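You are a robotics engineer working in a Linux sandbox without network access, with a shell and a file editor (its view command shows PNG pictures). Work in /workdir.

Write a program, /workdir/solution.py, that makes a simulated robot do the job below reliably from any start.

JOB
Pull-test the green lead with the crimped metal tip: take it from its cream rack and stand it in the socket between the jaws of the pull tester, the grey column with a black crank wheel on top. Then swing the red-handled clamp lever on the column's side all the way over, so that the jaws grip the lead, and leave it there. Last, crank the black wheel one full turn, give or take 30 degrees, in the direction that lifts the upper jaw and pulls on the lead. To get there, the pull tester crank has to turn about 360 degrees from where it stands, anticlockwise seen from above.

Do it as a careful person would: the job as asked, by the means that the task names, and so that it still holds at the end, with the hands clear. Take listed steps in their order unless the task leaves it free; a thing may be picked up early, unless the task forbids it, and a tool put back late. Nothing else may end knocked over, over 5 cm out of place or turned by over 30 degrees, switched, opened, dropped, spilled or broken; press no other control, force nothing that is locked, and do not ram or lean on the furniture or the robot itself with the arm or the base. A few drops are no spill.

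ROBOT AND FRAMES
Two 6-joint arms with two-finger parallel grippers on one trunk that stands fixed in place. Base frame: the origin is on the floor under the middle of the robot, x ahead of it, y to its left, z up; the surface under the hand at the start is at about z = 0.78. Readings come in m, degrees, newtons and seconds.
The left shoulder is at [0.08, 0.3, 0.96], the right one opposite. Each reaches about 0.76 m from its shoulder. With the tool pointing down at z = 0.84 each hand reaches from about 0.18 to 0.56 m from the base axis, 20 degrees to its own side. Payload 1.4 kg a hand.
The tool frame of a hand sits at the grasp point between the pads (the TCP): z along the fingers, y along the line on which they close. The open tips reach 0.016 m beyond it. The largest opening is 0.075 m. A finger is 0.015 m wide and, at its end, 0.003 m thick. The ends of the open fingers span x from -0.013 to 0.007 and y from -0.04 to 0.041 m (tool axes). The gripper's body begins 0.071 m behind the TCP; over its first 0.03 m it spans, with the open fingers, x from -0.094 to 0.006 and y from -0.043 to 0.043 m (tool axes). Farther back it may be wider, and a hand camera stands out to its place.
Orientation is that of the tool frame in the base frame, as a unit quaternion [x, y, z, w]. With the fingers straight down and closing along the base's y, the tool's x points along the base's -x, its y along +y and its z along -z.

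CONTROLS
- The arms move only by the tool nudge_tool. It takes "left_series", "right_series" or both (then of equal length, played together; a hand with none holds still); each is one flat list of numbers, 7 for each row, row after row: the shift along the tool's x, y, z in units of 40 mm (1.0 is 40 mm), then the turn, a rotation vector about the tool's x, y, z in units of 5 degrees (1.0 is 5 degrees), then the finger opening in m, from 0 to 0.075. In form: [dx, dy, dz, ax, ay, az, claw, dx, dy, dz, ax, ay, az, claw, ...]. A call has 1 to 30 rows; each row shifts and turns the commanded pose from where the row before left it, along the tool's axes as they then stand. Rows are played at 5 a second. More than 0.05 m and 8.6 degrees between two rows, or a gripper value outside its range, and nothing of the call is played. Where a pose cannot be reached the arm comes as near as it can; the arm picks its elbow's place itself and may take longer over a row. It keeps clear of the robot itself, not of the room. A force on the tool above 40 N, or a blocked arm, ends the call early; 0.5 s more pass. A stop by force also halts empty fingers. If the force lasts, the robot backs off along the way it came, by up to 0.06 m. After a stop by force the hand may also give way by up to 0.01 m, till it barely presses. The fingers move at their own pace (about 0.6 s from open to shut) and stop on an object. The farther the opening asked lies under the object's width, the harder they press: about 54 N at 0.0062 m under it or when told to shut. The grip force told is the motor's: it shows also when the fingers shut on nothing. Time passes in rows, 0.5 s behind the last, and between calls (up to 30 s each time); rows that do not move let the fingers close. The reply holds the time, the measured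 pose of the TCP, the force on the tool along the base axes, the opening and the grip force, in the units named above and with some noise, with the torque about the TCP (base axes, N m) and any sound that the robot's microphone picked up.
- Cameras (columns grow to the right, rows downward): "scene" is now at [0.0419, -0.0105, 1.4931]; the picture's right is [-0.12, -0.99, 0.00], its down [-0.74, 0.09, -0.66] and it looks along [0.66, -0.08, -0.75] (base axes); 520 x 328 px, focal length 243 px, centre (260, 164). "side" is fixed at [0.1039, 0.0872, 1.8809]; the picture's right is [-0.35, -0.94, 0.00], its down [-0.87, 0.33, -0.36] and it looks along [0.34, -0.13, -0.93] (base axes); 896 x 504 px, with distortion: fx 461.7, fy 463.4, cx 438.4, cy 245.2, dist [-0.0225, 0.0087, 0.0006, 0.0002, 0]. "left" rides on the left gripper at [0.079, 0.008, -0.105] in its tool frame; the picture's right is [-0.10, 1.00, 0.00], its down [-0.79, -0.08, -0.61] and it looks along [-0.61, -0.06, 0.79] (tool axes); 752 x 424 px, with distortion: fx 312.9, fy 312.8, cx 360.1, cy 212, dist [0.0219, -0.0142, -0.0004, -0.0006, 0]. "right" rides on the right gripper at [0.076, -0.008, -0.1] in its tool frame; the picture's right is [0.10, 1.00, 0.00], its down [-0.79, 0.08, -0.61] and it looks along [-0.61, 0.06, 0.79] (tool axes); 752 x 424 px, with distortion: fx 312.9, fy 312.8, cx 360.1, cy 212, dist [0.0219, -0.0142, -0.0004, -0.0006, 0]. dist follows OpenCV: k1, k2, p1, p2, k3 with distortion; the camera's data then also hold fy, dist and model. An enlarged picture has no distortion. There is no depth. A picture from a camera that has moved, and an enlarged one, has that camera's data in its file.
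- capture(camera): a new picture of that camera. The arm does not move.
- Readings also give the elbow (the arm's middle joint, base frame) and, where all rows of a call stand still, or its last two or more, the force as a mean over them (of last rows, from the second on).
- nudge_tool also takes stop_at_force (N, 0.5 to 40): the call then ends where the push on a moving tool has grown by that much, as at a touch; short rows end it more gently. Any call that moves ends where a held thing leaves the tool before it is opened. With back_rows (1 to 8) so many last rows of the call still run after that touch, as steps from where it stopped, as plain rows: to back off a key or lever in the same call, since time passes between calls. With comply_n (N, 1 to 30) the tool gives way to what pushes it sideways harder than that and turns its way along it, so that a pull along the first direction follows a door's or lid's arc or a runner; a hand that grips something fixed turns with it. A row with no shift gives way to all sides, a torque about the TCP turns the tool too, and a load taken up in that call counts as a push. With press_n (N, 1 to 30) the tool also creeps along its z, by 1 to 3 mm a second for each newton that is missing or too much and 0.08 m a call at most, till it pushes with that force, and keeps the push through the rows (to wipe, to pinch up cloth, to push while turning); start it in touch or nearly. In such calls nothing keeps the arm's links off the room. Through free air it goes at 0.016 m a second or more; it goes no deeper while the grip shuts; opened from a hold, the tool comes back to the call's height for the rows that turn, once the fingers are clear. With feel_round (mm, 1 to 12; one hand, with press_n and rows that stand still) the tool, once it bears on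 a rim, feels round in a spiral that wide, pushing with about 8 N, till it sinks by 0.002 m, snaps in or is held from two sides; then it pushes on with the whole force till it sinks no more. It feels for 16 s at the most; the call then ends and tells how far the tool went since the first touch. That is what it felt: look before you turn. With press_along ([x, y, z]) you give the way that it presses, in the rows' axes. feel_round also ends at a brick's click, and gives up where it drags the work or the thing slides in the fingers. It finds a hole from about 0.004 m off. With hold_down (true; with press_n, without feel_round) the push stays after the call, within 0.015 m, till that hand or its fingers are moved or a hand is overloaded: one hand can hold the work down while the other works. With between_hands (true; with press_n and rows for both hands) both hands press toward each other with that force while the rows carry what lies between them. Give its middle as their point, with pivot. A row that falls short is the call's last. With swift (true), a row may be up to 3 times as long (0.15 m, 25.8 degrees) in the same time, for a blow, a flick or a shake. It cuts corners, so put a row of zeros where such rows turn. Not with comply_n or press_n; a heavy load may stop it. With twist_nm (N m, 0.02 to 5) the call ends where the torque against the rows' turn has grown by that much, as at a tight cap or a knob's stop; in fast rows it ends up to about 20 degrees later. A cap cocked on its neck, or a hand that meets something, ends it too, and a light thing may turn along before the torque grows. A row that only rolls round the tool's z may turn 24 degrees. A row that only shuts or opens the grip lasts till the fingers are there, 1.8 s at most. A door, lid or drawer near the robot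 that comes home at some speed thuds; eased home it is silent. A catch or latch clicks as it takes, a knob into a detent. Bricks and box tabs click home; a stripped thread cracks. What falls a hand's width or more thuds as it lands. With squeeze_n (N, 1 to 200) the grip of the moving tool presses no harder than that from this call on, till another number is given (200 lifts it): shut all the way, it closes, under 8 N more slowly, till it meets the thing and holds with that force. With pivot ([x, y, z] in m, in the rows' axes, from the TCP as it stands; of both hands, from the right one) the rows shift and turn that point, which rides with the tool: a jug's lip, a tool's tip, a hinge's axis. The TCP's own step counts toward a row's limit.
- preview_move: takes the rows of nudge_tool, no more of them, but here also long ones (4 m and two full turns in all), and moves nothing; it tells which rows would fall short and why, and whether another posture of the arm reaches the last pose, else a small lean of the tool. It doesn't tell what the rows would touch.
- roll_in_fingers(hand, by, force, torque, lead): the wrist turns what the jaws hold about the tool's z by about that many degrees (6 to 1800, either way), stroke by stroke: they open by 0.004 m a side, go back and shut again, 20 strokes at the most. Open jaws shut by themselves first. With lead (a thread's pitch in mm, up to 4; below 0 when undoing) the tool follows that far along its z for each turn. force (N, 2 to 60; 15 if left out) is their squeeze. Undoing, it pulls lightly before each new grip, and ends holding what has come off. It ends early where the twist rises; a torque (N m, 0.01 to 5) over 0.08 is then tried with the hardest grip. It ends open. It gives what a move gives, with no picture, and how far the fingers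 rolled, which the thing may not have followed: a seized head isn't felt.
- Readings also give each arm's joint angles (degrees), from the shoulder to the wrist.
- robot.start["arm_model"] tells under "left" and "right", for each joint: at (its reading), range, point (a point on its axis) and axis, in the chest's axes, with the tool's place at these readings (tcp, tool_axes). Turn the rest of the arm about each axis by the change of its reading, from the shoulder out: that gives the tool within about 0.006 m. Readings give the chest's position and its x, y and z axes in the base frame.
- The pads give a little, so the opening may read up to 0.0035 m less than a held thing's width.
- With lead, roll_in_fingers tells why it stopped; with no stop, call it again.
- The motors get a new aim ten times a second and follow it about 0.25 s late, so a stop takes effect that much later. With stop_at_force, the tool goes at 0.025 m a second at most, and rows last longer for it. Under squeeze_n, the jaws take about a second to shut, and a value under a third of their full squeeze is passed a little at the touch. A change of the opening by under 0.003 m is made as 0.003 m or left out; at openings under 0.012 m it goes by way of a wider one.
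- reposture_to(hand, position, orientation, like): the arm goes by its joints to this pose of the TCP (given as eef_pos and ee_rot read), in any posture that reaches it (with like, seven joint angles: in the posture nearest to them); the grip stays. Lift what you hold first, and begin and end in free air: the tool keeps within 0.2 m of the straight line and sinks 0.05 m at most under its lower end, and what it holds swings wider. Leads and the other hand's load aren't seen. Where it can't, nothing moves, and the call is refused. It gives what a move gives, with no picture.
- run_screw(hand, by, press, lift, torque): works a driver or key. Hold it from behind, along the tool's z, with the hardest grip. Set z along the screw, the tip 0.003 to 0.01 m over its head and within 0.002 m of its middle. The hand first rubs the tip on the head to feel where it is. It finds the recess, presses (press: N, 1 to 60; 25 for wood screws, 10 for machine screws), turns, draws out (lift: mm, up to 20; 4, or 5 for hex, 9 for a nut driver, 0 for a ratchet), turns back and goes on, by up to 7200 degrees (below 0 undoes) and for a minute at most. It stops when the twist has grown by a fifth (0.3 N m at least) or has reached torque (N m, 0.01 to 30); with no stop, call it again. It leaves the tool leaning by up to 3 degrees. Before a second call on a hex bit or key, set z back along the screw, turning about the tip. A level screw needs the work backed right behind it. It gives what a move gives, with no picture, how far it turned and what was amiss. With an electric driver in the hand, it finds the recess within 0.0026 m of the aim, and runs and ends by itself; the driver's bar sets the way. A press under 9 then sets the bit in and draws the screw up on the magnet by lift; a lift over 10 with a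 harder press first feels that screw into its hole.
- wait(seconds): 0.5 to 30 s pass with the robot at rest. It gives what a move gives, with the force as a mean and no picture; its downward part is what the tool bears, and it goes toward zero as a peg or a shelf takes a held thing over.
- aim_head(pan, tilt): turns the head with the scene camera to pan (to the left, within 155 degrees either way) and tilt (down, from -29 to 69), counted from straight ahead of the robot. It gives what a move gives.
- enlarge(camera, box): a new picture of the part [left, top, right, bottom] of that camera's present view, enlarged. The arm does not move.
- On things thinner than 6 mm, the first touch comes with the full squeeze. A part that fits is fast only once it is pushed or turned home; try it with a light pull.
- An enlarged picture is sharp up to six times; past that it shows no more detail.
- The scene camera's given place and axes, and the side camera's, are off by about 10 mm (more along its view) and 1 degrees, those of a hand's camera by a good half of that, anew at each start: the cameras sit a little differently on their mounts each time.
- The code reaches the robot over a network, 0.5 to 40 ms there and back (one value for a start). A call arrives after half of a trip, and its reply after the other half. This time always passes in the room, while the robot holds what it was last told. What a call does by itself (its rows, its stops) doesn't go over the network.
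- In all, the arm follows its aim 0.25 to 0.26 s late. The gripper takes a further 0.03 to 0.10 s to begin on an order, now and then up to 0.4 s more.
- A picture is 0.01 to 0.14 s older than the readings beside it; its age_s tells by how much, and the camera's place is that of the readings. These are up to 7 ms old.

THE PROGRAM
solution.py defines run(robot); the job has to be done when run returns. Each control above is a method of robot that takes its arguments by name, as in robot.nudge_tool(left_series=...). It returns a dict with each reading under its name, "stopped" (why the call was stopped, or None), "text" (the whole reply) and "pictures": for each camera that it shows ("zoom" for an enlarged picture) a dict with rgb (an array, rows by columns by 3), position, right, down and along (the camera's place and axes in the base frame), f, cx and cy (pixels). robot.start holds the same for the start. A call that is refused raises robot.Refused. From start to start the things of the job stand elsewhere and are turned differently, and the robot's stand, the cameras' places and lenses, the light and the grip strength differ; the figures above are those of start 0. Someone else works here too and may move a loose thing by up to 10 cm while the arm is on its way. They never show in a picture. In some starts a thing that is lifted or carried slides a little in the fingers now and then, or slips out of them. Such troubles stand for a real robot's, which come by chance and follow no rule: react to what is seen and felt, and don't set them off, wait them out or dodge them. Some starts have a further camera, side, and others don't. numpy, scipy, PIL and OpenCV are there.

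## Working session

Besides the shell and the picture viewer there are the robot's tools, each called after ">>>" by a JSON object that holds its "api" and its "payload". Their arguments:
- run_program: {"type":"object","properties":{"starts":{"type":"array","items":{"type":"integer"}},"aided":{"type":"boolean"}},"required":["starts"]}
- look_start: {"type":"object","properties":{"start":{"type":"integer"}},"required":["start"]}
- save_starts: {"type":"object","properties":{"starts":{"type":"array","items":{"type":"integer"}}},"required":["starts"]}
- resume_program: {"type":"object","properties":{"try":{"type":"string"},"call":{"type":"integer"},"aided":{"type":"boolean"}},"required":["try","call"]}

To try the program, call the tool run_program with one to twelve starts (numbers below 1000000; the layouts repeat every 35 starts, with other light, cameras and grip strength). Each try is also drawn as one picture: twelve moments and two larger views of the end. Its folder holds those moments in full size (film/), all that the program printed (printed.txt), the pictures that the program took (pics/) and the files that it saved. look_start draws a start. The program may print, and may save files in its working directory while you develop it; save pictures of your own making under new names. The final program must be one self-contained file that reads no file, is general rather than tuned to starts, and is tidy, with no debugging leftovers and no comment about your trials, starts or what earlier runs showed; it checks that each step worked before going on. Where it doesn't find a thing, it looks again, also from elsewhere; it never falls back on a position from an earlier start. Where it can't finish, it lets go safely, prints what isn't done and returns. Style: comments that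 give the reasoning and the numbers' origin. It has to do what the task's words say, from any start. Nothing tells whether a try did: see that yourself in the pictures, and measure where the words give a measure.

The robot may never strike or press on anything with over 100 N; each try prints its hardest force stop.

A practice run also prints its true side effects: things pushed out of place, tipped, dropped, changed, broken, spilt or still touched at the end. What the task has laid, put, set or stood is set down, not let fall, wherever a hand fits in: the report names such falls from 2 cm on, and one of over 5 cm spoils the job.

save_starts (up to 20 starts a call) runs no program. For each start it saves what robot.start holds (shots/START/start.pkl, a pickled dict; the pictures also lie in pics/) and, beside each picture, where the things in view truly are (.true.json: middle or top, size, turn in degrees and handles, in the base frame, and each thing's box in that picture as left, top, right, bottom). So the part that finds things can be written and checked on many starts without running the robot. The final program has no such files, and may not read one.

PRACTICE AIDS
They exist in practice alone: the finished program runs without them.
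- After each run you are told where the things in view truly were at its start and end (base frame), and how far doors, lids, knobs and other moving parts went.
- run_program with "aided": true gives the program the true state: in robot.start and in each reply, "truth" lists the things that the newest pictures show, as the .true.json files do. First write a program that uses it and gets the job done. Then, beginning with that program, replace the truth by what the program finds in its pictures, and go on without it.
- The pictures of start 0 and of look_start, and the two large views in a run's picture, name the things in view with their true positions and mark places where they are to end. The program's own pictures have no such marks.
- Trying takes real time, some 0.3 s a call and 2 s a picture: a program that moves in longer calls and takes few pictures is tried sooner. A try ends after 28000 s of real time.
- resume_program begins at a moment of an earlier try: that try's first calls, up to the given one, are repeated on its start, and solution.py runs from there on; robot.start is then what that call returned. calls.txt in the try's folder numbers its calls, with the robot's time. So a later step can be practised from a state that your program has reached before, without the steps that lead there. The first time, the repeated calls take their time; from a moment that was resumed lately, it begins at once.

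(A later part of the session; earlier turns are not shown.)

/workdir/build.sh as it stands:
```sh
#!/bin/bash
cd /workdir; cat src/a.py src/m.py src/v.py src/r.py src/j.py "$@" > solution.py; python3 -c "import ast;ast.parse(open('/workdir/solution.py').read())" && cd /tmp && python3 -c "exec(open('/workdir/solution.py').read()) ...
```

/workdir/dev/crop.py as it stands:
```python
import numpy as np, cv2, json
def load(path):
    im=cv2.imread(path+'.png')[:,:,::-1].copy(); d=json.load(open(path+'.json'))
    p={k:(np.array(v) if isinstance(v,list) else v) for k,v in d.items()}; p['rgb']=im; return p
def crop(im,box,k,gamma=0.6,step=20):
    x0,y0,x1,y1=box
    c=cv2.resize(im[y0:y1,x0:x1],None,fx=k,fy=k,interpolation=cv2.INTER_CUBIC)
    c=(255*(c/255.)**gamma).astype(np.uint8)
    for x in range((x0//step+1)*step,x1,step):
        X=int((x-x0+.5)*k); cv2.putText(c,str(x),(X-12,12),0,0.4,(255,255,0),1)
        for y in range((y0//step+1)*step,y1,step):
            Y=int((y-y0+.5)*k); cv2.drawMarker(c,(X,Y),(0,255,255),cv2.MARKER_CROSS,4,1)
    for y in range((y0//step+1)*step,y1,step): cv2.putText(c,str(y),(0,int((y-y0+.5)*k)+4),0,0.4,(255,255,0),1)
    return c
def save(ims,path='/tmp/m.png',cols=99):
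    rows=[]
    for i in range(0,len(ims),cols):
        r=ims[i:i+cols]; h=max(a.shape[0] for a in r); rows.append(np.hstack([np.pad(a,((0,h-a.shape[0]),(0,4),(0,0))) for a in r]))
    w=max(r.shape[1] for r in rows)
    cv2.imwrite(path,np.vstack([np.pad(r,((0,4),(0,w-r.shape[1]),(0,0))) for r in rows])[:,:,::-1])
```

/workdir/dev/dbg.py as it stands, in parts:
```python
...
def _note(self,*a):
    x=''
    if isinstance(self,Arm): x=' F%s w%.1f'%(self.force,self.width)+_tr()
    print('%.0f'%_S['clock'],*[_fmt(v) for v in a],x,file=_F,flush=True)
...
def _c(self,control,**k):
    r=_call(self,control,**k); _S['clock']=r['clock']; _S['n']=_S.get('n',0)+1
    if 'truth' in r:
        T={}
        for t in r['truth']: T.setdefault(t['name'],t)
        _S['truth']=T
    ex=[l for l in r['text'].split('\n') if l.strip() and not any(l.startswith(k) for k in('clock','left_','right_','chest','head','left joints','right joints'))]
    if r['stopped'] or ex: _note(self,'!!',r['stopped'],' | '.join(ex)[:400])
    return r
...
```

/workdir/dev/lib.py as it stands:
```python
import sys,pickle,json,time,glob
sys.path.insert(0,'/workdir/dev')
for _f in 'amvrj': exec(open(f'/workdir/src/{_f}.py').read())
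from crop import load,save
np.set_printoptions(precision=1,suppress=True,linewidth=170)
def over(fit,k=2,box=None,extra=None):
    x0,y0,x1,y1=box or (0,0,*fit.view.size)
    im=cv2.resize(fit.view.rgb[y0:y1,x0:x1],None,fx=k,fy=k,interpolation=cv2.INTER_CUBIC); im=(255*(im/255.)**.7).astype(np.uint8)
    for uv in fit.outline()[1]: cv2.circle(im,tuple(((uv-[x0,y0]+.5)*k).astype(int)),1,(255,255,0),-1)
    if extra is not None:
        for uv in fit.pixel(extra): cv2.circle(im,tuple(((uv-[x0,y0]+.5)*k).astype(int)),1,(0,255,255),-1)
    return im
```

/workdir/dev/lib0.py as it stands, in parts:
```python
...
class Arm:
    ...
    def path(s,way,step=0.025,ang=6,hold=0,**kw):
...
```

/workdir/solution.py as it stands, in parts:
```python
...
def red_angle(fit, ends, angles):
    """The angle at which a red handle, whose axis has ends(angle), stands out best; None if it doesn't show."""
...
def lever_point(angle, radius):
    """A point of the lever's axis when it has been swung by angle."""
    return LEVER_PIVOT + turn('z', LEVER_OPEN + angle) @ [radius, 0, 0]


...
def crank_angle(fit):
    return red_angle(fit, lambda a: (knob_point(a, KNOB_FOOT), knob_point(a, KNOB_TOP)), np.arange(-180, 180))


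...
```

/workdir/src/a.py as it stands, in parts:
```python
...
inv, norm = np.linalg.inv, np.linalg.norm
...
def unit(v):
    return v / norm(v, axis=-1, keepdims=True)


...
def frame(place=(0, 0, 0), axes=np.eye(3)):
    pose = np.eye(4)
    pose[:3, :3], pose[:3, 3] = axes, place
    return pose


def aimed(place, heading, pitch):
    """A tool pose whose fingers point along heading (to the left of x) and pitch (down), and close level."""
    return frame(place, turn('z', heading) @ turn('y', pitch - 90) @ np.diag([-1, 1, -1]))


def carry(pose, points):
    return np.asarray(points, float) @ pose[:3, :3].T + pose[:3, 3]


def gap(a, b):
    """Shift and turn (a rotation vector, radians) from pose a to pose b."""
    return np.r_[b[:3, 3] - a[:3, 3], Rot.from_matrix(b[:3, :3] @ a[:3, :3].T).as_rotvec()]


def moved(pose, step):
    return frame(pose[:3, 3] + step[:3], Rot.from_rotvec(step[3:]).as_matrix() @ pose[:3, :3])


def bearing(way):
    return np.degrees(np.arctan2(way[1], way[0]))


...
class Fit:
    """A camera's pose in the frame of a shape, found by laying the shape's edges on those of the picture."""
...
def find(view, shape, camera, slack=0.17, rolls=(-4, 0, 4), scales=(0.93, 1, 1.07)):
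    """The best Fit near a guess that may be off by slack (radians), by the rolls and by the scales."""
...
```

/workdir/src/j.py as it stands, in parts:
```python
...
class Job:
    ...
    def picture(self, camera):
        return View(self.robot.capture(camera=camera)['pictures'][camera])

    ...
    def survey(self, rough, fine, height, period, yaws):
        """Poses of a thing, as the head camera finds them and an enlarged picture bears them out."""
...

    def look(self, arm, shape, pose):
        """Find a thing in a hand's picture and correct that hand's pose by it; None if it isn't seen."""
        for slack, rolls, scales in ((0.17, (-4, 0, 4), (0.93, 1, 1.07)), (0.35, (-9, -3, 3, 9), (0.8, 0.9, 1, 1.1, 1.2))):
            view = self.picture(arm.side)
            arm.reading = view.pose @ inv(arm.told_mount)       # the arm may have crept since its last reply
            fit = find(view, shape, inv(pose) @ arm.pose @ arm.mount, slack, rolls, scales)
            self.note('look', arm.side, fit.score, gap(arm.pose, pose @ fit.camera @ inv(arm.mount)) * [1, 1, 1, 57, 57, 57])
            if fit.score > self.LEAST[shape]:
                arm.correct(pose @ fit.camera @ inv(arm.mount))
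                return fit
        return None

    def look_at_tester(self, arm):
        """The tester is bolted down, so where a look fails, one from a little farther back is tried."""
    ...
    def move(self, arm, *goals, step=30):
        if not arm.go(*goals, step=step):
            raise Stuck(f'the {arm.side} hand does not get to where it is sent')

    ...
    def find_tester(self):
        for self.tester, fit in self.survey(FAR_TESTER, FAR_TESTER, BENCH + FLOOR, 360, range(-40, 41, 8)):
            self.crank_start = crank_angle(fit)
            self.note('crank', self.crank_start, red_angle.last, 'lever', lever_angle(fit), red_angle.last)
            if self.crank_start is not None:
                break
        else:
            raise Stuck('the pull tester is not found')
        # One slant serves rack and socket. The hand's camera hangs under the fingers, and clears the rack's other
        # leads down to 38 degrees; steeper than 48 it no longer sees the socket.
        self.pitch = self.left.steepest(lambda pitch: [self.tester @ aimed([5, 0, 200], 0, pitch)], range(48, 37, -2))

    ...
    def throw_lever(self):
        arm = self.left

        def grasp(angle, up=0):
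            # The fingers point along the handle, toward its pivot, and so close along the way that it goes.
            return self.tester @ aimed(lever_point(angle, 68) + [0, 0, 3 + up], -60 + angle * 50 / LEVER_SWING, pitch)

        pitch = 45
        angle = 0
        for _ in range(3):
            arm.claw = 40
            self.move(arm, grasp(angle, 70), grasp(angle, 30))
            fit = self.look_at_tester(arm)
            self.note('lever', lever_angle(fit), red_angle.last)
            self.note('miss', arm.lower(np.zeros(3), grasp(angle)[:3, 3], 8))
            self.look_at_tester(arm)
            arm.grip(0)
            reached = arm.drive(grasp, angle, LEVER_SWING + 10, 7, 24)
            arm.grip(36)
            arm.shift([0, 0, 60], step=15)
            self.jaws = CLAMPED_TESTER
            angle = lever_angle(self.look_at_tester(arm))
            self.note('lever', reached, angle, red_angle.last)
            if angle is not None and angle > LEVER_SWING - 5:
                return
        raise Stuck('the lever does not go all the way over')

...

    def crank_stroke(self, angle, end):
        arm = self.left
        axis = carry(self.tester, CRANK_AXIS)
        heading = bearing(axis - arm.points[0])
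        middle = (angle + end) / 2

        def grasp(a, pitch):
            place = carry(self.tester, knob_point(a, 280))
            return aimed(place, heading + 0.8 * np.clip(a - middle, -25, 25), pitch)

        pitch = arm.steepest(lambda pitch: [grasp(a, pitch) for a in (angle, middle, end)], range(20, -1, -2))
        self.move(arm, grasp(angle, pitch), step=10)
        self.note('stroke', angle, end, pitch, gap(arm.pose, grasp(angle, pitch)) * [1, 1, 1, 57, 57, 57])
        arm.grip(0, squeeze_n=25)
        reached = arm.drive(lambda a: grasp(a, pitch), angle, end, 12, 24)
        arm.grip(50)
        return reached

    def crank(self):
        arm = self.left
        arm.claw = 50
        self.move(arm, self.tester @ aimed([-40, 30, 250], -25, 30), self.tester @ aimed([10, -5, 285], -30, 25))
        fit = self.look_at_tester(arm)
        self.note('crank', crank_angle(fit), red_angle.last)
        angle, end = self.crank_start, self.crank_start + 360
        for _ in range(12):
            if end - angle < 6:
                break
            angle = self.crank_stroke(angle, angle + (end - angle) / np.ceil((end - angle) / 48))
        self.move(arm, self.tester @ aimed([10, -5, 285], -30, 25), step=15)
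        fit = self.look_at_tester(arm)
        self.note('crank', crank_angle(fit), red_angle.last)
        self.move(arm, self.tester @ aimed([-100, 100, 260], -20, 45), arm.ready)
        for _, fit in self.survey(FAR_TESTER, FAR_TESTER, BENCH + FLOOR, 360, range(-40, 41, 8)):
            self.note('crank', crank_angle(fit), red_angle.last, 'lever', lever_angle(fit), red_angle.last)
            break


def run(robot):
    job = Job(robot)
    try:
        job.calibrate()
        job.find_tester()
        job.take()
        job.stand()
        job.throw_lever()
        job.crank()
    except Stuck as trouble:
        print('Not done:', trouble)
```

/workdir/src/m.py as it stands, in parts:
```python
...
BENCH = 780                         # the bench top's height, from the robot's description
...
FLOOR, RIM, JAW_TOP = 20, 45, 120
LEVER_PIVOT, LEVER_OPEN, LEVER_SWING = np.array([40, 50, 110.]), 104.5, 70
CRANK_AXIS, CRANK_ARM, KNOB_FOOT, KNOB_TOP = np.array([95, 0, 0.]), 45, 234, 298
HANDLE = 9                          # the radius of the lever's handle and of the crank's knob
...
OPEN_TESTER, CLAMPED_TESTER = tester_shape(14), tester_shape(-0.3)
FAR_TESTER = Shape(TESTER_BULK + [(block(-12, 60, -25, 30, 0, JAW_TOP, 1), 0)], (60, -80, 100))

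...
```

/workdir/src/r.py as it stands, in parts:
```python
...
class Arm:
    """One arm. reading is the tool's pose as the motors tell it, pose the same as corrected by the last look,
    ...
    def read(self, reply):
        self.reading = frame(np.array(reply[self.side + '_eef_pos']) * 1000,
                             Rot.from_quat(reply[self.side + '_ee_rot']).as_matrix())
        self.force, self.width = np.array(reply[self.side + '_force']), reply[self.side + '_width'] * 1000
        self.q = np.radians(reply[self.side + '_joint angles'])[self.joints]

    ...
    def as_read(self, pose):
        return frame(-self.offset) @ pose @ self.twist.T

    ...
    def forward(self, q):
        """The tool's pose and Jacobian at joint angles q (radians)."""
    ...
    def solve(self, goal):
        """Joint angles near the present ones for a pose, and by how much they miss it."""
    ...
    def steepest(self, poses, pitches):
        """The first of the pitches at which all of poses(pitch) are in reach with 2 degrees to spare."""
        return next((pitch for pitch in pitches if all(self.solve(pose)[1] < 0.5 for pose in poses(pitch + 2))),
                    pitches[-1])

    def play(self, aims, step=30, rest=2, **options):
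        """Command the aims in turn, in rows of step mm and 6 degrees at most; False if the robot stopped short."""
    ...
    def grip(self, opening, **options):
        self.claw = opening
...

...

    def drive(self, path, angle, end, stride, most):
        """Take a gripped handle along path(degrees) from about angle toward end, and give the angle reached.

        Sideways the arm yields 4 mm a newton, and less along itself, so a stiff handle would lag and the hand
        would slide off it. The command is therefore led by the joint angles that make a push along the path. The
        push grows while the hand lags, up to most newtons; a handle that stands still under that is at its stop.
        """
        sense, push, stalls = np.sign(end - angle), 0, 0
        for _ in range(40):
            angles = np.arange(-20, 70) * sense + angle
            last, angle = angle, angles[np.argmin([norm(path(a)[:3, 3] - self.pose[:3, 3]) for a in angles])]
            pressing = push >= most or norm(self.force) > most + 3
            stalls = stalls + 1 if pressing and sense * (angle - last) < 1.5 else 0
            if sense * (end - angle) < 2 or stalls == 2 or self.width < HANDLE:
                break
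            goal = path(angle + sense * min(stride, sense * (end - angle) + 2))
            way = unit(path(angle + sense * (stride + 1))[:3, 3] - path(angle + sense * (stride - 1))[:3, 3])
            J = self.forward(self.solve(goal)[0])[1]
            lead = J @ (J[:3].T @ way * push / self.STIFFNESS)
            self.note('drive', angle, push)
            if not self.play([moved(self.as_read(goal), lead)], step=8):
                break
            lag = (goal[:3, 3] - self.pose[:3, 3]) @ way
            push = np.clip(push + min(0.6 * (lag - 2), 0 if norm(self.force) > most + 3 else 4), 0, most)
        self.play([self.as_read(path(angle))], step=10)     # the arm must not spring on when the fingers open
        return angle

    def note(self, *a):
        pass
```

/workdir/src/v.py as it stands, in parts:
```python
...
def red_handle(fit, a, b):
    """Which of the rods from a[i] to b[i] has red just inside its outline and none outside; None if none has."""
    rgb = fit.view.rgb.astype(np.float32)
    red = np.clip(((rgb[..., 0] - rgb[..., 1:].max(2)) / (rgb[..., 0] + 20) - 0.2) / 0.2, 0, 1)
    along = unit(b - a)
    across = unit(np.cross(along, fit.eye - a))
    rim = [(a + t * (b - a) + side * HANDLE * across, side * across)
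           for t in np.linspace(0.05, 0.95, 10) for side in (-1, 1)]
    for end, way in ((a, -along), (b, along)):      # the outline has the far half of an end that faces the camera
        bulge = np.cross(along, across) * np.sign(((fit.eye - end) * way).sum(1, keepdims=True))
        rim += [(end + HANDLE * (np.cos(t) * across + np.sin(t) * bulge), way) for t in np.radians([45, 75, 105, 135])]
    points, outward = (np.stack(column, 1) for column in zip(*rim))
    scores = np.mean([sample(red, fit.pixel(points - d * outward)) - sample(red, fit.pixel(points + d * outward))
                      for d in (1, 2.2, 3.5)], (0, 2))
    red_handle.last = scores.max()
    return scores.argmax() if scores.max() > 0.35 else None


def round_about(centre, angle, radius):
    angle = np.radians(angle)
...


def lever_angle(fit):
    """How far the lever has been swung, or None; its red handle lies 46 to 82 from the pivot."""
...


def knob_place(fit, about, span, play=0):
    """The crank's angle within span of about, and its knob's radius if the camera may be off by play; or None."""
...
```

View /tmp/m.png

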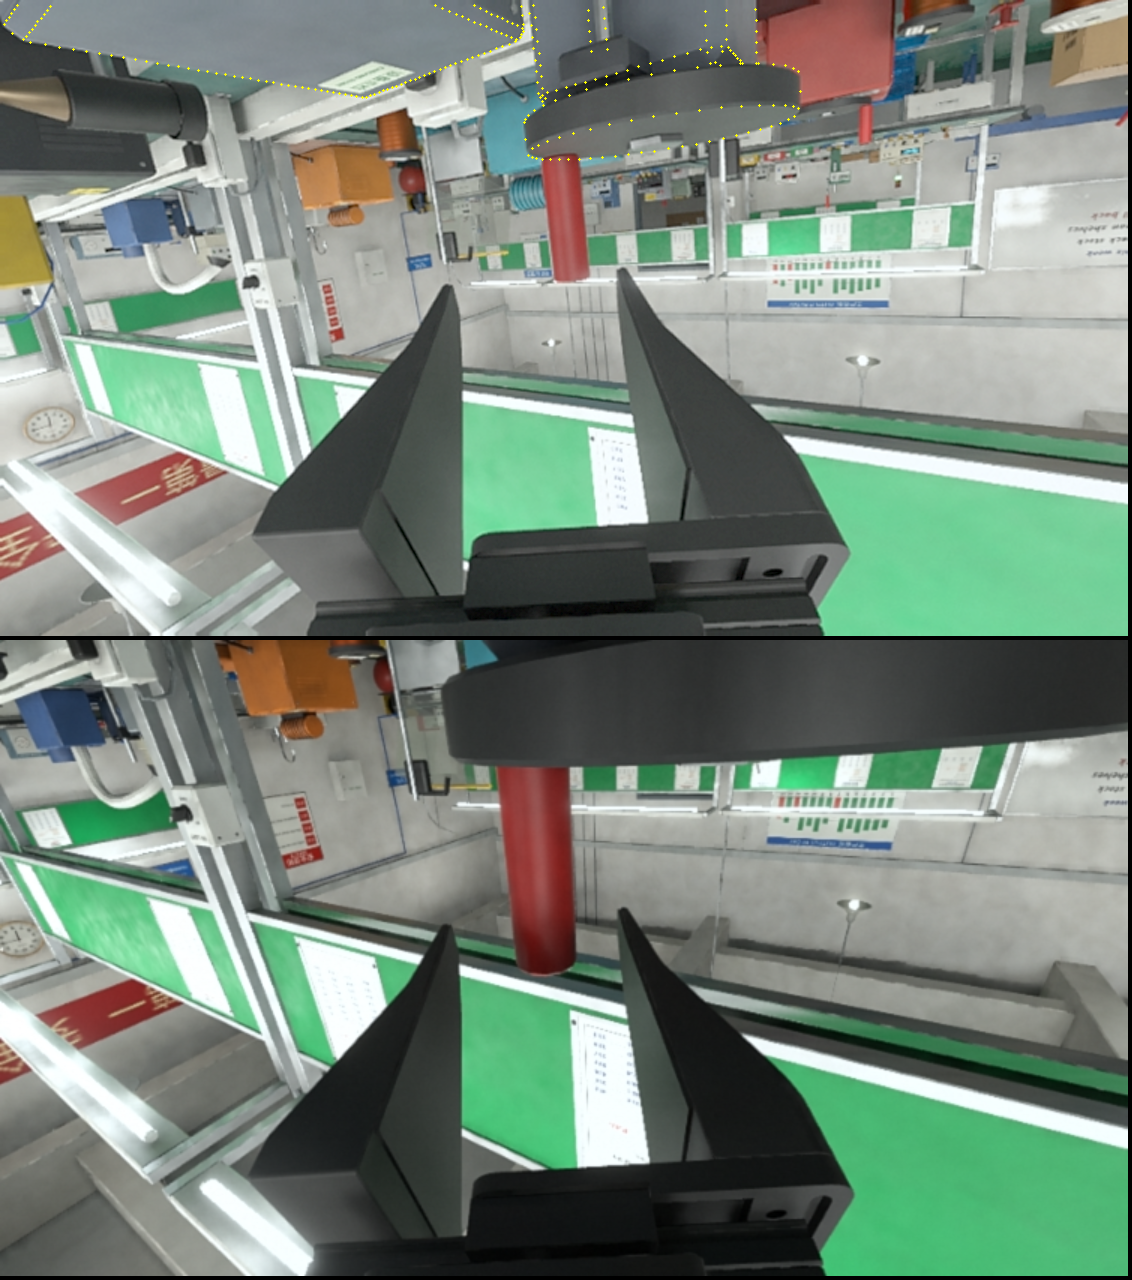

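```bash
cd /workdir; python3 - <<'EOF'
s=open('src/m.py').read()
s=s.replace('45, 234, 298','45, 234, 291')
open('src/m.py','w').write(s)
s=open('src/v.py').read()
s=s.replace('for d in (1, 2.2, 3.5)','for d in (0.5, 1.5, 3.5)')
open('src/v.py','w').write(s)

s=open('src/r.py').read()
a=s.index('    def drive('); b=s.index('    def note(')
s=s[:a]+'''    def settle(self, goal, within):
        for _ in range(2):
            miss = gap(self.pose, goal)
            if norm(miss[:3]) > within:
                self.play([moved(self.aim, 0.7 * miss)], step=5)

    def drive(self, path, angle, end, stride, most=24):
        """Take a gripped handle along path(degrees) from about angle toward end, and give the angle reached.

        Sideways the arm yields 4 mm a newton, and far less along itself, so a stiff handle would lag and pull the
        hand off the path. The command is therefore led by the joint angles that make a push along the path. The
        push grows while the hand lags, up to most newtons; a handle that stands still under that is at its stop.
        """
        def reached():
            return min(angle + sense * np.arange(-20, 70), key=lambda a: norm(path(a)[:3, 3] - self.pose[:3, 3]))

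        sense, push, stalls = np.sign(end - angle), 0, 0
        angle = reached()
        slack = gap(self.as_read(path(angle)), self.aim) * [1, 1, 1, 0, 0, 0]      # keeps the first force at zero
        for _ in range(40):
            if sense * (end - angle) < 2 or stalls == 2 or self.width < HANDLE:
                break
            ahead = angle + sense * min(stride, sense * (end - angle) + 2)
            way = unit(path(ahead + sense)[:3, 3] - path(ahead - sense)[:3, 3])
            q = self.solve(path(ahead))[0]
            pose, J = self.forward(q)
            lead = inv(pose) @ self.forward(q + J[:3].T @ way * push / self.STIFFNESS)[0]
            self.note('drive', angle, push)
            if not self.play([moved(self.as_read(path(ahead)), slack) @ lead], step=8):
                break
            last, angle = angle, reached()
            pressing = push >= most or norm(self.force) > most + 3      # the robot itself would stop at 40 N
            stalls = stalls + 1 if pressing and sense * (angle - last) < 1.5 else 0
            lag = (path(ahead)[:3, 3] - self.pose[:3, 3]) @ way
            push = np.clip(push + min(0.6 * (lag - 2), 0 if pressing else 4), 0, most)
        for _ in range(2):                      # unload the arm, or it would spring on when the fingers open
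            self.play([self.reading], step=10)
        return reached()

'''+s[b:]
open('src/r.py','w').write(s)

s=open('src/j.py').read()
s=s.replace('''            self.crank_start = crank_angle(fit)
            self.note('crank', self.crank_start, red_angle.last, 'lever', lever_angle(fit), red_angle.last)
            if self.crank_start is not None:
                break
''','''            knob = knob_place(fit, 0, 180)
            self.note('crank', knob, red_handle.last, 'lever', lever_angle(fit), red_handle.last)
            if knob is not None:
                self.crank_start = knob[0]
                break
''')
s=s.replace('red_angle.last','red_handle.last')
s=s.replace('aimed(lever_point(angle, 68) + [0, 0, 3 + up],','aimed(round_about(LEVER_PIVOT + [0, 0, 3 + up], LEVER_OPEN + angle, 68),')
s=s.replace('LEVER_SWING + 10, 7, 24)','LEVER_SWING + 10, 7)')
s=s.replace('''            view = self.picture(arm.side)
            arm.reading = view.pose @ inv(arm.told_mount)       # the arm may have crept since its last reply
            fit = find(view, shape, inv(pose) @ arm.pose @ arm.mount, slack, rolls, scales)
''','''            guess = self.glance(arm, shape, pose)
            fit = find(guess.view, shape, guess.camera, slack, rolls, scales)
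''')
s=s.replace('''    def look(self, arm''','''    def glance(self, arm, shape, pose):
        """A hand's picture, with its camera where the last look and the moves since have put it."""
        view = self.picture(arm.side)
        arm.reading = view.pose @ inv(arm.told_mount)       # the arm may have crept since its last reply
        return Fit(view, shape, inv(pose) @ arm.pose @ arm.mount)

    def look(self, arm''')
a=s.index('    def crank_stroke('); b=s.index('def run(')
s=s[:a]+'''    def crank_stroke(self, angle, end):
        """Take the knob from angle to end, let go, and give the angle at which it is then seen."""
        arm, middle = self.left, (angle + end) / 2
        heading = bearing(carry(self.tester, CRANK_AXIS) - arm.points[0])       # straight from the shoulder
        # The knob is fixed in the wheel, so the hand swings with it. On the far side the fingertips hold it,
        # which spares 6 mm of reach.
        short = 6 * np.cos(np.radians(middle + bearing(self.tester[:3, 0]) - heading))

        def grasp(angle, pitch):
            place = carry(self.tester, round_about(CRANK_AXIS + [0, 0, KNOB_TOP - 16], angle, CRANK_ARM))
            return aimed(place, heading + 0.8 * np.clip(angle - middle, -25, 25), pitch) @ frame([0, 0, -short])

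        pitch = arm.steepest(lambda pitch: [grasp(a, pitch + 2) for a in (angle, middle, end)], range(20, -1, -2))
        self.move(arm, grasp(angle, pitch), step=10)
        arm.settle(grasp(angle, pitch), 5)
        self.note('stroke', angle, end, pitch, gap(arm.pose, grasp(angle, pitch)) * [1, 1, 1, 57, 57, 57])
        arm.grip(0, squeeze_n=25)
        angle = arm.drive(lambda a: grasp(a, pitch), angle, end, 12)
        arm.grip(50)
        knob = knob_place(self.glance(arm, self.jaws, self.tester), angle, 35, 8)
        arm.note('knob', angle, knob, red_handle.last)
        if knob is None:            # the wheel can hide it from a low hand; the hand's own angle has to do then
            return angle
        arm.offset -= self.tester[:3, :3] @ round_about(0, knob[0], knob[1] - CRANK_ARM)    # it is on its circle
        return knob[0]

    def crank(self):
        arm = self.left
        arm.claw = 50
        self.move(arm, self.tester @ aimed([-40, 30, 250], -25, 30), self.tester @ aimed([10, -5, 285], -30, 25))
        fit = self.look_at_tester(arm)
        self.note('crank', knob_place(fit, 0, 180), red_handle.last)
        angle, end = self.crank_start, self.crank_start + 360
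        for _ in range(14):
            if end - angle < 8:
                break
            angle = self.crank_stroke(angle, angle + 4 + (end - angle) / np.ceil((end - angle) / 46))
        self.move(arm, self.tester @ aimed([10, -5, 285], -30, 25), step=15)
        fit = self.look_at_tester(arm)
        self.note('crank', knob_place(fit, 0, 180), red_handle.last)
        self.move(arm, self.tester @ aimed([-100, 100, 260], -20, 45), arm.ready)
        for _, fit in self.survey(FAR_TESTER, FAR_TESTER, BENCH + FLOOR, 360, range(-40, 41, 8)):
            self.note('crank', knob_place(fit, 0, 180), red_handle.last, 'lever', lever_angle(fit), red_handle.last)
            break


'''+s[b:]
open('src/j.py','w').write(s)
s=open('src/m.py').read()
s=s.replace("(60, -80, 100))","(60, -80, 125))")
open('src/m.py','w').write(s)
s=open('dev/dbg.py').read()
s=s.replace("('clock','left_',","('clock','stops so far','stopped in','left_',").replace("_note(self,'!!',r['stopped'],","_note(self,'!!',(r['stopped'] or '')[:70],")
open('dev/dbg.py','w').write(s)
EOF
./build.sh dev/dbg.py
```

```text
(no output)
```

>>> {"api": "run_program", "payload": {"starts": [19,23], "aided": true}}

```text
start 19: the program ran to its end; ended at 213 s after 144 calls; force stops 0; side effects: none; picture: runs/016_start19/film.png
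truly, at the start (base frame, m): crimped lead middle [0.43, -0.005, 0.847], turned -180.0 degrees; pull tester lead socket top [0.61, 0.02, 0.8], turned -90.0 degrees; pull tester clamp lever middle [0.641, 0.106, 0.91], turned to 0.0 degrees (shut 0.0, open 70.0); pull tester crank middle [0.705, 0.015, 1.032], turned to -0.0 degrees (shut 0.0, open 360.0); parts bin middle [0.43, -0.33, 0.802], turned -90.0 degrees; bare lead middle [0.43, 0.42, 0.847], turned 0.0 degrees; terminal reel middle [0.43, 0.22, 0.791], turned -1.0 degrees; crimped lead middle [0.43, -0.125, 0.847], turned 180.0 degrees; crimping machine start button middle [0.571, 0.349, 0.843], slid to -0.0 (shut 0.0, open 0.004); bare lead middle [0.43, 0.5, 0.847], turned 0.0 degrees; crimping machine power switch middle [0.568, 0.407, 0.84], turned to -0.0 degrees (shut 0.0, open 90.0); pull tester zero button middle [0.571, -0.195, 0.843], slid to -0.0 (shut 0.0, open 0.004); lead rack middle [0.43, 0.5, 0.804], turned -90.0 degrees; crimped lead middle [0.43, -0.085, 0.847], turned 180.0 degrees; sleeved lead middle [0.43, -0.52, 0.847], turned 0.0 degrees; pull tester power switch middle [0.568, -0.137, 0.84], turned to -0.0 degrees (shut 0.0, open 90.0)
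truly, at the end (base frame, m): crimped lead middle [0.612, 0.018, 0.86], turned -180.0 degrees; pull tester lead socket top [0.61, 0.02, 0.8], turned -90.0 degrees; pull tester clamp lever middle [0.613, 0.074, 0.91], turned to 70.0 degrees (shut 0.0, open 70.0); pull tester crank middle [0.71, 0.019, 1.032], turned to 77.9 degrees (shut 0.0, open 360.0); pull tester lead nut middle [0.657, 0.02, 0.963], slid to 0.0022 (shut 0.0, open 0.04); pull tester pulling head middle [0.641, 0.019, 0.909], slid to 0.0006 (shut 0.0, open 0.042); pull tester upper jaw middle [0.611, 0.028, 0.909], slid to 0.0144 (shut 0.0, open 0.018); parts bin middle [0.43, -0.33, 0.802], turned -90.0 degrees; pull tester lower jaw middle [0.611, 0.028, 0.859], slid to 0.0142 (shut 0.0, open 0.018); crimped lead middle [0.43, -0.125, 0.847], turned -180.0 degrees; pull tester zero button middle [0.571, -0.195, 0.843], slid to -0.0 (shut 0.0, open 0.004); sleeved lead middle [0.43, -0.52, 0.847], turned 0.0 degrees; crimped lead middle [0.43, -0.085, 0.847], turned -180.0 degrees; pull tester power switch middle [0.568, -0.137, 0.84], turned to -0.0 degrees (shut 0.0, open 90.0); sleeved lead middle [0.43, -0.56, 0.847], turned 0.0 degrees; crimped lead middle [0.43, -0.045, 0.847], turned -180.0 degrees
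truly, parts that move: pull tester clamp lever turns from 0 (shut) to 70 (open) degrees: 0 at the start, 0 to 70 on the way, 70 at the end; pull tester crank turns from 0 (shut) to 360 (open) degrees: -0 at the start, -0 to 80.1 on the way, 77.9 at the end; crimping machine start button slides from 0 (shut) to 4 (open) mm: -0 at the start, -0 to -0 on the way, -0 at the end; crimping machine power switch turns from 0 (shut) to 90 (open) degrees: -0 at the start, -0 to -0 on the way, -0 at the end; pull tester zero button slides from 0 (shut) to 4 (open) mm: -0 at the start, -0 to -0 on the way, -0 at the end; pull tester power switch turns from 0 (shut) to 90 (open) degrees: -0 at the start, -0 to -0 on the way, -0 at the end; pull tester upper jaw slides from 0 (shut) to 18 (open) mm: 0 at the start, 0 to 14.4 on the way, 14.4 at the end; pull tester lower jaw slides from 0 (shut) to 18 (open) mm: 0 at the start, 0 to 14.2 on the way, 14.2 at the end
Not done: the left hand does not get to where it is sent

start 23: the program ran to its end; ended at 334 s after 228 calls; force stops 0; side effects: none; picture: runs/016_start23/film.png
truly, at the start (base frame, m): crimped lead middle [0.221, 0.01, 0.847], turned -180.0 degrees; pull tester lead socket top [0.46, 0.07, 0.8], turned -90.0 degrees; pull tester clamp lever middle [0.491, 0.156, 0.91], turned to 0.0 degrees (shut 0.0, open 70.0); pull tester crank middle [0.555, 0.065, 1.032], turned to -0.0 degrees (shut 0.0, open 360.0); terminal reel middle [0.28, 0.27, 0.791], turned -1.0 degrees; parts bin middle [0.28, -0.28, 0.802], turned -90.0 degrees; pull tester zero button middle [0.421, -0.145, 0.843], slid to -0.0 (shut 0.0, open 0.004); bare lead middle [0.28, 0.47, 0.847], turned 0.0 degrees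; crimping machine power switch middle [0.418, 0.457, 0.84], turned to -0.0 degrees (shut 0.0, open 90.0); sleeved lead middle [0.28, -0.47, 0.847], turned 0.0 degrees; pull tester power switch middle [0.418, -0.087, 0.84], turned to -0.0 degrees (shut 0.0, open 90.0); pull tester upper jaw middle [0.461, 0.092, 0.907], slid to 0.0 (shut 0.0, open 0.018); pull tester lower jaw middle [0.461, 0.092, 0.859], slid to 0.0 (shut 0.0, open 0.018); crimped lead middle [0.221, -0.11, 0.847], turned 180.0 degrees; crimped lead middle [0.221, 0.05, 0.847], turned 180.0 degrees; lead rack middle [0.28, 0.55, 0.804], turned -90.0 degrees
truly, at the end (base frame, m): crimped lead middle [0.462, 0.068, 0.863], turned 180.0 degrees; pull tester lead socket top [0.46, 0.07, 0.8], turned -90.0 degrees; pull tester clamp lever middle [0.463, 0.124, 0.91], turned to 70.0 degrees (shut 0.0, open 70.0); pull tester crank middle [0.555, 0.065, 1.032], turned to 356.3 degrees (shut 0.0, open 360.0); terminal reel middle [0.28, 0.27, 0.791], turned -1.0 degrees; parts bin middle [0.28, -0.28, 0.802], turned -90.0 degrees; pull tester zero button middle [0.421, -0.145, 0.843], slid to -0.0 (shut 0.0, open 0.004); sleeved lead middle [0.28, -0.47, 0.847], turned 0.0 degrees; sleeved lead middle [0.28, -0.51, 0.847], turned 0.0 degrees; pull tester power switch middle [0.418, -0.087, 0.84], turned to -0.0 degrees (shut 0.0, open 90.0); crimped lead middle [0.221, -0.11, 0.847], turned 180.0 degrees; pull tester upper jaw middle [0.461, 0.078, 0.916], slid to 0.0144 (shut 0.0, open 0.018); bare lead middle [0.28, 0.55, 0.847], turned 0.0 degrees; sleeved lead middle [0.28, -0.55, 0.847], turned 0.0 degrees; crimped lead middle [0.221, 0.05, 0.847], turned 180.0 degrees; pull tester lower jaw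 middle [0.461, 0.078, 0.859], slid to 0.0142 (shut 0.0, open 0.018)
truly, parts that move: pull tester clamp lever turns from 0 (shut) to 70 (open) degrees: 0 at the start, 0 to 70 on the way, 70 at the end; pull tester crank turns from 0 (shut) to 360 (open) degrees: -0 at the start, -0 to 356.3 on the way, 356.3 at the end; pull tester zero button slides from 0 (shut) to 4 (open) mm: -0 at the start, -0 to -0 on the way, -0 at the end; crimping machine power switch turns from 0 (shut) to 90 (open) degrees: -0 at the start, -0 to -0 on the way, -0 at the end; pull tester power switch turns from 0 (shut) to 90 (open) degrees: -0 at the start, -0 to -0 on the way, -0 at the end; pull tester upper jaw slides from 0 (shut) to 18 (open) mm: 0 at the start, 0 to 14.4 on the way, 14.4 at the end; pull tester lower jaw slides from 0 (shut) to 18 (open) mm: 0 at the start, 0 to 14.2 on the way, 14.2 at the end; pull tester pulling head slides from 0 (shut) to 42 (open) mm: 0 at the start, 0 to 1.9 on the way, 1.4 at the end
```

```bash
cd /workdir; grep -v "true lead" runs/016_start19/log.txt | grep -vE "  trace|green" | cut -c1-150 | awk '$1>125 || /look|stereo|stands|calib|survey|tip/'; echo; grep -E "knob|stroke|!!|lever|crank|stereo|foot|tip|stands" runs/016_start23/log.txt | cut -c1-150
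```

```text
0 calib 0.70 [ 9.8 10.5 -8.4 -0.  -0.4  0.2] 
2 survey [603.   43.7 800. ] 0.49 
7 survey [680.2 -16.3 780. ] 0.21 
7 survey [433.7 -20.7 780. ] 0.34 
14 look left 0.48 [  0.   27.3 -12.8   0.9   2.3   1.3] 
16 look left 0.50 [-0.9 -1.3 -0.7  0.   0.  -0.4] 
29 look left 0.43 [ 0.4  0.6  0.4 -0.  -0.2  0. ] 
29 tip [ 1.1  1.  -8.1] 1.30 
35 look left 0.32 [-5.3 -1.6 -0.1 -0.6  0.3  0.5] 
42 look left 0.34 [-0.6  0.3  0.1 -0.1  0.1 -0.2] 
42 look right 0.31 [-1.8 10.8  1.3 -1.4  0.1  3. ] 
42 stereo [-46.1   3.3  72.5] [-47.1   5.  171. ] moved [-0.1  0.4 -0.1] [-0.3  1.1 -0.1] True ([23.7 54.7 28.4] [69.2 54.3 18.1]) 
46 look left 0.37 [ 0.3  1.  -0.3 -0.1  0.1  0. ] 
54 look left 0.36 [ 0.6  2.5 -0.6 -0.   0.1  0.2] 
54 look right 0.30 [-0.   0.2  0.  -0.   0.   0. ] 
54 stereo [-1.1  3.6 49.6] [  0.3   6.1 148.1] moved [-0.9  0.1  0. ] [ 0.2 -0.  -0. ] True ([22.4 50.4 26. ] [67.8 51.8 17.7]) 
58 look left 0.35 [ 0.4  0.4  0.1  0.  -0.1  0.1] 
60 look left 0.36 [ 0.2  0.1  0.2 -0.   0.  -0. ] 
63 look left 0.34 [ 0.  -0.  -0.5 -0.   0.   0. ] 
67 look left 0.34 [-0.6 -0.6  0.1 -0.1  0.  -0.1] 
67 look right 0.31 [ 0.1  0.2 -0.1  0.   0.   0. ] 
67 stereo [-1.2 -0.2 37. ] [  0.3   2.3 135.5] moved [ 0.   0.1 -0. ] [-0.1  0.  -0. ] True ([27.  58.2 31.4] [78.9 61.6 23.1]) 
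78 look left 0.36 [-0.8 -1.4 -0.3 -0.   0.  -0.1] 
82 look left 0.36 [ 1.4  1.2 -0.1  0.2 -0.   0.2] 
82 stands [-0.  -0.4  0. ] [ 0.7  6.  98.5] 1.00 [ 0.7  6.  99.8] ([12.7 33.6 15.8] [44.6 37.1 12. ]) 
91 look left 0.28 [-10.   -0.7   6.4  -3.8   2.9   0.6] 
99 look left 0.25 [-0.8  0.9 -0.1 -0.  -0.  -0. ] 
126 look left 0.35 [ 7.3  0.3 -2.7  3.5  1.8 -0.4] 
126 lever 72 70.00 0.78 
129 go left True [ 613.6   37.4 1085. ] [-1.4 -0.8  6.8 -2.5 -0.8  0.4]  F[-6.6  2.7 -3. ] w50.6 L70.0 C-0.0
129 look left 0.25 [ 1.2  0.3 -6.4 -0.6 -0.3 -2.3] 
129 crank (-92.00 45.00) 0.79 
133 go left True [ 697.     2.5 1075. ] [-2.2 -1.   8.  -1.7 -0.   0.4]  F[-8.8  4.1 -1.3] w50.6 L70.0 C-0.0
135 stroke -89.00 -40.00 0 [ 0.2  0.4 -2.   0.4  0.4  0. ] 
139 drive -90.00 0  F[-8.4  3.3 -0.3] w16.9 L70.0 C0.0
140 drive -83.00 1.05  F[-5.4  3.4  1.4] w16.9 L70.0 C8.0
141 drive -75.00 1.74  F[-13.6   6.3  -0.3] w16.9 L70.0 C14.4
143 drive -64.00 1.14  F[-10.5   3.1   0.4] w16.9 L70.0 C24.0
144 drive -55.00 1.11  F[-15.5   6.8  -0.8] w16.9 L70.0 C32.6
145 !!  left hand out of reach, approached as far as the arm can: row 2 (row 2: the arm is stretched; short by 0.003 m and 3.0 degrees) 
145 drive -52.00 4.09  F[-0.2 -0.8  0.3] w16.9 L70.0 C32.9
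146 !!  left hand out of reach, approached as far as the arm can: row 3 (row 3: the arm is stretched; short by 0.007 m and 2.0 degrees) 
146 drive -49.00 7.46  F[-0.9 -2.8 -0.4] w16.9 L70.0 C33.0
148 drive -47.00 10.00  F[-3.2 -5.   1.2] w16.9 L70.0 C34.4
149 !!  left hand out of reach, approached as far as the arm can: row 1 (row 1: the arm is stretched; short by 0.007 m and 1.0 degrees) 
149 drive -47.00 12.53  F[-3.7 -3.7  0. ] w16.9 L70.0 C34.4
150 drive -45.00 13.94  F[-10.1  -3.9   2.3] w16.9 L70.0 C34.9
158 knob -61.00 None 0.00  F[ 9.5 -3.1 -0.2] w50.6 L70.0 C12.0
162 go left True [ 716.8    9.4 1075. ] [-2.8 -7.1  6.1 -0.7 -0.5 -1.6]  F[ 8.4 -3.7  2. ] w50.6 L70.0 C11.9
165 stroke -61.00 -15.50 0 [-2.1  0.3 10.8 -0.3 -0.9 -0.3] 
168 drive -73.00 0  F[-1.5 -1.3 -0.4] w16.5 L70.0 C12.2
169 drive -67.00 2.24  F[ 0.6 -3.8  0.1] w16.5 L70.0 C12.1
171 drive -63.00 5.25  F[-6.  -1.3  0.2] w16.5 L70.0 C15.0
172 drive -56.00 6.94  F[ 1.2 -7.1  0.7] w16.5 L70.0 C20.4
174 drive -49.00 8.29  F[-1.7 -8.3  1.2] w16.5 L70.0 C25.9
175 !!  left hand out of reach, approached as far as the arm can: row 3 (row 3: the arm is stretched; short by 0.007 m and 3.0 degrees) 
175 drive -44.00 10.85  F[ 1.7 -9.9 -0.1] w16.5 L70.0 C30.3
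177 !! stopped in row 6 (left hand): the arm was blocked (hand on something o  
182 knob -48.00 None 0.00  F[-0.4  0.7  0.6] w50.6 L70.0 C35.8
185 go left True [ 724.9   15.8 1075. ] [-0.5  1.8  7.9  0.3 -0.9  0.3]  F[-5.1  1.1 -2.8] w50.6 L70.0 C36.0
186 stroke -48.00 1.57 0 [-0.7  0.5  0.2 -0.2  0.1 -0.1] 
189 drive -52.00 0  F[-4.9  0.4  0.6] w17.6 L70.0 C36.4
191 drive -53.00 4  F[2.1 0.2 4.6] w17.6 L70.0 C40.5
193 drive -45.00 4.61  F[-8.5  0.4  0.5] w17.6 L70.0 C40.9
194 drive -31.00 2.77  F[-13.8   2.1   0.5] w17.8 L70.0 C54.0
195 drive -21.00 2.18  F[-5.2 -1.7  2.7] w17.8 L70.0 C65.8
197 drive -14.00 3.17  F[-2.3 -1.3  0.1] w17.8 L70.0 C73.8
198 !!  left hand out of reach, approached as far as the arm can: row 2 (row 2: the arm is stretched; short by 0.006 m and 3.0 degrees) 
198 drive -11.00 5.63  F[-7.   1.5 -0.7] w17.8 L70.0 C75.9
199 !!  left hand out of reach, approached as far as the arm can: row 3 (row 3: the arm is stretched; short by 0.007 m and 2.0 degrees) 
199 drive -9.00 8.54  F[-0.4 -3.9  0.1] w17.8 L70.0 C77.1
201 drive -3.00 9.96  F[-1.8 -6.3 -4. ] w17.8 L70.0 C78.9
209 knob -18.00 None 0.00  F[0.1 0.6 0.2] w49.7 L70.0 C78.0
213 go left False [ 737.5   35.  1075. ] [ -2.4  -3.4 -23.3   0.8   2.6  -1.1]  F[ 1.7 -1.  -0.6] w49.7 L70.0 C77.9

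1 crank (-91.00 45.00) 0.78 lever 0.00 0.81 
28 tip [ 0.9  1.7 -9.2] 1.50 
41 stereo [-48.    9.4  65.9] [-47.1   9.8 164.4] moved [-0.2  1.2  0. ] [ 0.   1.9 -0. ] True ([37.5 97.8 52.6] [87.4 73.2 28.1]) 
52 stereo [ 2.7 -0.  54.8] [  4.    2.3 153.2] moved [-0.9  0.1  0. ] [-0. -0. -0.] True ([33.6 87.4 47.1] [77.1 64.6 24.3]) 
56   foot [-0.2 -0.5 51.3] 
64 stereo [-1.2 -0.3 35.7] [  0.4   2.2 134.1] moved [-0.4 -0.   0.1] [-0.3  0.   0.1] True ([27.8 74.4 39.1] [74.  61.5 22.2]) 
80 stands [-0.  -0.6  0. ] [ 0.   0.  98.5] 0.98 [ 0.   0.  99.2] ([19.2 57.2 29.1] [47.6 43.4 15.1]) 
88 lever 0.00 0.74 
112 !!  heard: click 
131 lever 73 70.00 0.81 
135 crank (-91.00 45.00) 0.85 
139 stroke -91.00 -42.00 20 [ 3.  -1.1  0.2 -0.1 -0.5 -0.5] 
158 knob -50.00 (-49.00 43.00) 0.87  F[ 0.3 -1.1  0.2] w50.3 L70.0 C42.7
161 stroke -49.00 0.43 20 [ 0.8  0.4 -4.1  0.1  0.3 -0.3] 
182 knob -10.00 (-9.00 46.00) 0.85  F[ 0.9 -0.8 -0.5] w50.0 L70.0 C80.1
185 stroke -9.00 34.71 20 [ 0.4  0.4 -4.   0.5  0.3 -0.2] 
203 knob 30.00 (30.00 45.00) 0.90  F[ 0.  -0.3  0. ] w50.3 L70.0 C120.2
205 stroke 30.00 73.83 20 [ 0.5  2.2 -2.3  0.3  0.2 -0.4] 
223 knob 71.00 (73.00 44.00) 0.86  F[0.9 0.2 0.7] w50.3 L70.0 C159.9
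225 stroke 73.00 116.20 20 [ 0.2  1.6 -1.6  0.1  0.3 -0.3] 
244 knob 110.00 (108.00 45.00) 0.88  F[-2.1  1.5 -1.3] w50.3 L70.0 C195.5
246 stroke 108.00 152.25 20 [-0.7  1.2 -1.5  0.4  0.4 -0.2] 
266 knob 154.00 (153.00 46.00) 0.87  F[-1.2  1.2  0.1] w50.0 L70.0 C242.1
269 stroke 153.00 195.67 20 [-0.2  1.1 -2.   0.2  0.2 -0.3] 
288 knob 187.00 (188.00 45.00) 0.88  F[-1.5  1.4 -1.1] w50.3 L70.0 C277.6
290 stroke 188.00 232.50 20 [-0.3  1.   0.5  0.1 -0.2  0.1] 
306 knob 229.00 (228.00 46.00) 0.87  F[-0.1  0.5  0.1] w50.0 L70.0 C318.5
308 stroke 228.00 273.00 20 [-2.   1.2  4.1  0.  -0.6  0.1] 
324 knob 270.00 (266.00 44.00) 0.84  F[ 0.2  0.8 -0.2] w50.3 L70.0 C356.3
326 crank (-95.00 45.00) 0.84 
332 crank (-95.00 45.00) 0.78 lever 69.00 0.82 
```

```bash
cd /workdir/dev; cat > s8.py <<'EOF'
from lib import *
st=pickle.load(open('/workdir/shots/19/start.pkl','rb'))
L=Arm(st,'left',None); print(np.degrees(L.low),np.degrees(L.high),np.degrees(L.zero)); print(L.points,L.axes,L.tool[:3,3])
print(gap(L.forward(L.q)[0],L.reading)*[1,1,1,57,57,57])
st0=pickle.load(open('/workdir/shots/0/start.pkl','rb')); L0=Arm(st0,'left',None)
log=[l for l in pickle.load(open('/workdir/runs/013_start0/log.pkl','rb')) if l['side']=='left']
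E=np.array([gap(L0.forward(l['q'])[0],l['read'])*[1,1,1,57,57,57] for l in log]); print(E.mean(0),E.std(0),np.abs(E).max(0))
for p in (20,10,5,0,-5,-10):
    o=[]
    for sw in (0,10,20,-10,-20):
        for r in range(680,780,1):
            g=aimed(np.r_[L.points[0][:2]+r*np.array([np.cos(-.42),np.sin(-.42)]),1075],-24+sw,p); q,m=L.solve(g)
            if m>.5: break
            L.q=q; ql=q
        o.append(r); L.q=L.zero
    print(p,o,np.degrees(ql))
EOF
python3 s8.py; grep -n "" ../runs/016_start19/calls.txt | sed -n 118,124p | cut -c1-200
```

```text
[-148.  -88.    2.  -88.    2. -118.] [173. 118. 175.  88. 178. 118.] [-0.3 26.7 93.2 59.8 90.3 -0.3]
[[  60.   300.1  919.1]
 [  80.   300.2  960. ]
 [ 198.6  300.8 1195.9]
 [ 440.9  302.2 1126. ]
 [ 480.9  302.4 1052.2]
 [ 441.7  302.4 1016.7]] [[ 0.  0. -1.]
 [-0.  1.  0.]
 [-0.  1.  0.]
 [-0.  1.  0.]
 [ 1.  0.  0.]
 [-0. -0.  1.]] [398.6 303.  885.4]
[ 0.1 -0.1  0.2  0.   0.1 -0. ]
[-0.1 -0.   0.1  0.  -0.  -0. ] [0.3 0.2 0.3 0.1 0.1 0.1] [0.6 0.5 0.7 0.1 0.2 0.2]
20 [690, 687, 680, 687, 680] [21.5 62.5 13.7 34.1 78.3 -4.3]
10 [726, 723, 713, 723, 714] [18.7 66.  16.  18.9 65.1 -4.7]
5 [741, 737, 728, 737, 728] [18.6 69.6 13.8 12.2 64.7 -2.4]
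0 [752, 749, 740, 749, 740] [18.5 72.2 13.6  4.1 64.6  0. ]
-5 [762, 758, 749, 758, 749] [18.5 74.6 13.8 -3.9 64.6  2.4]
-10 [768, 765, 755, 765, 755] [ 18.4  75.9  16.1 -13.1  64.9   4.7]
118:118 172.5 s nudge_tool
119:119 174.0 s nudge_tool
120:120 175.2 s nudge_tool
121:121 177.4 s nudge_tool
122:122 178.6 s nudge_tool
123:123 179.9 s nudge_tool
124:124 181.7 s nudge_tool
```

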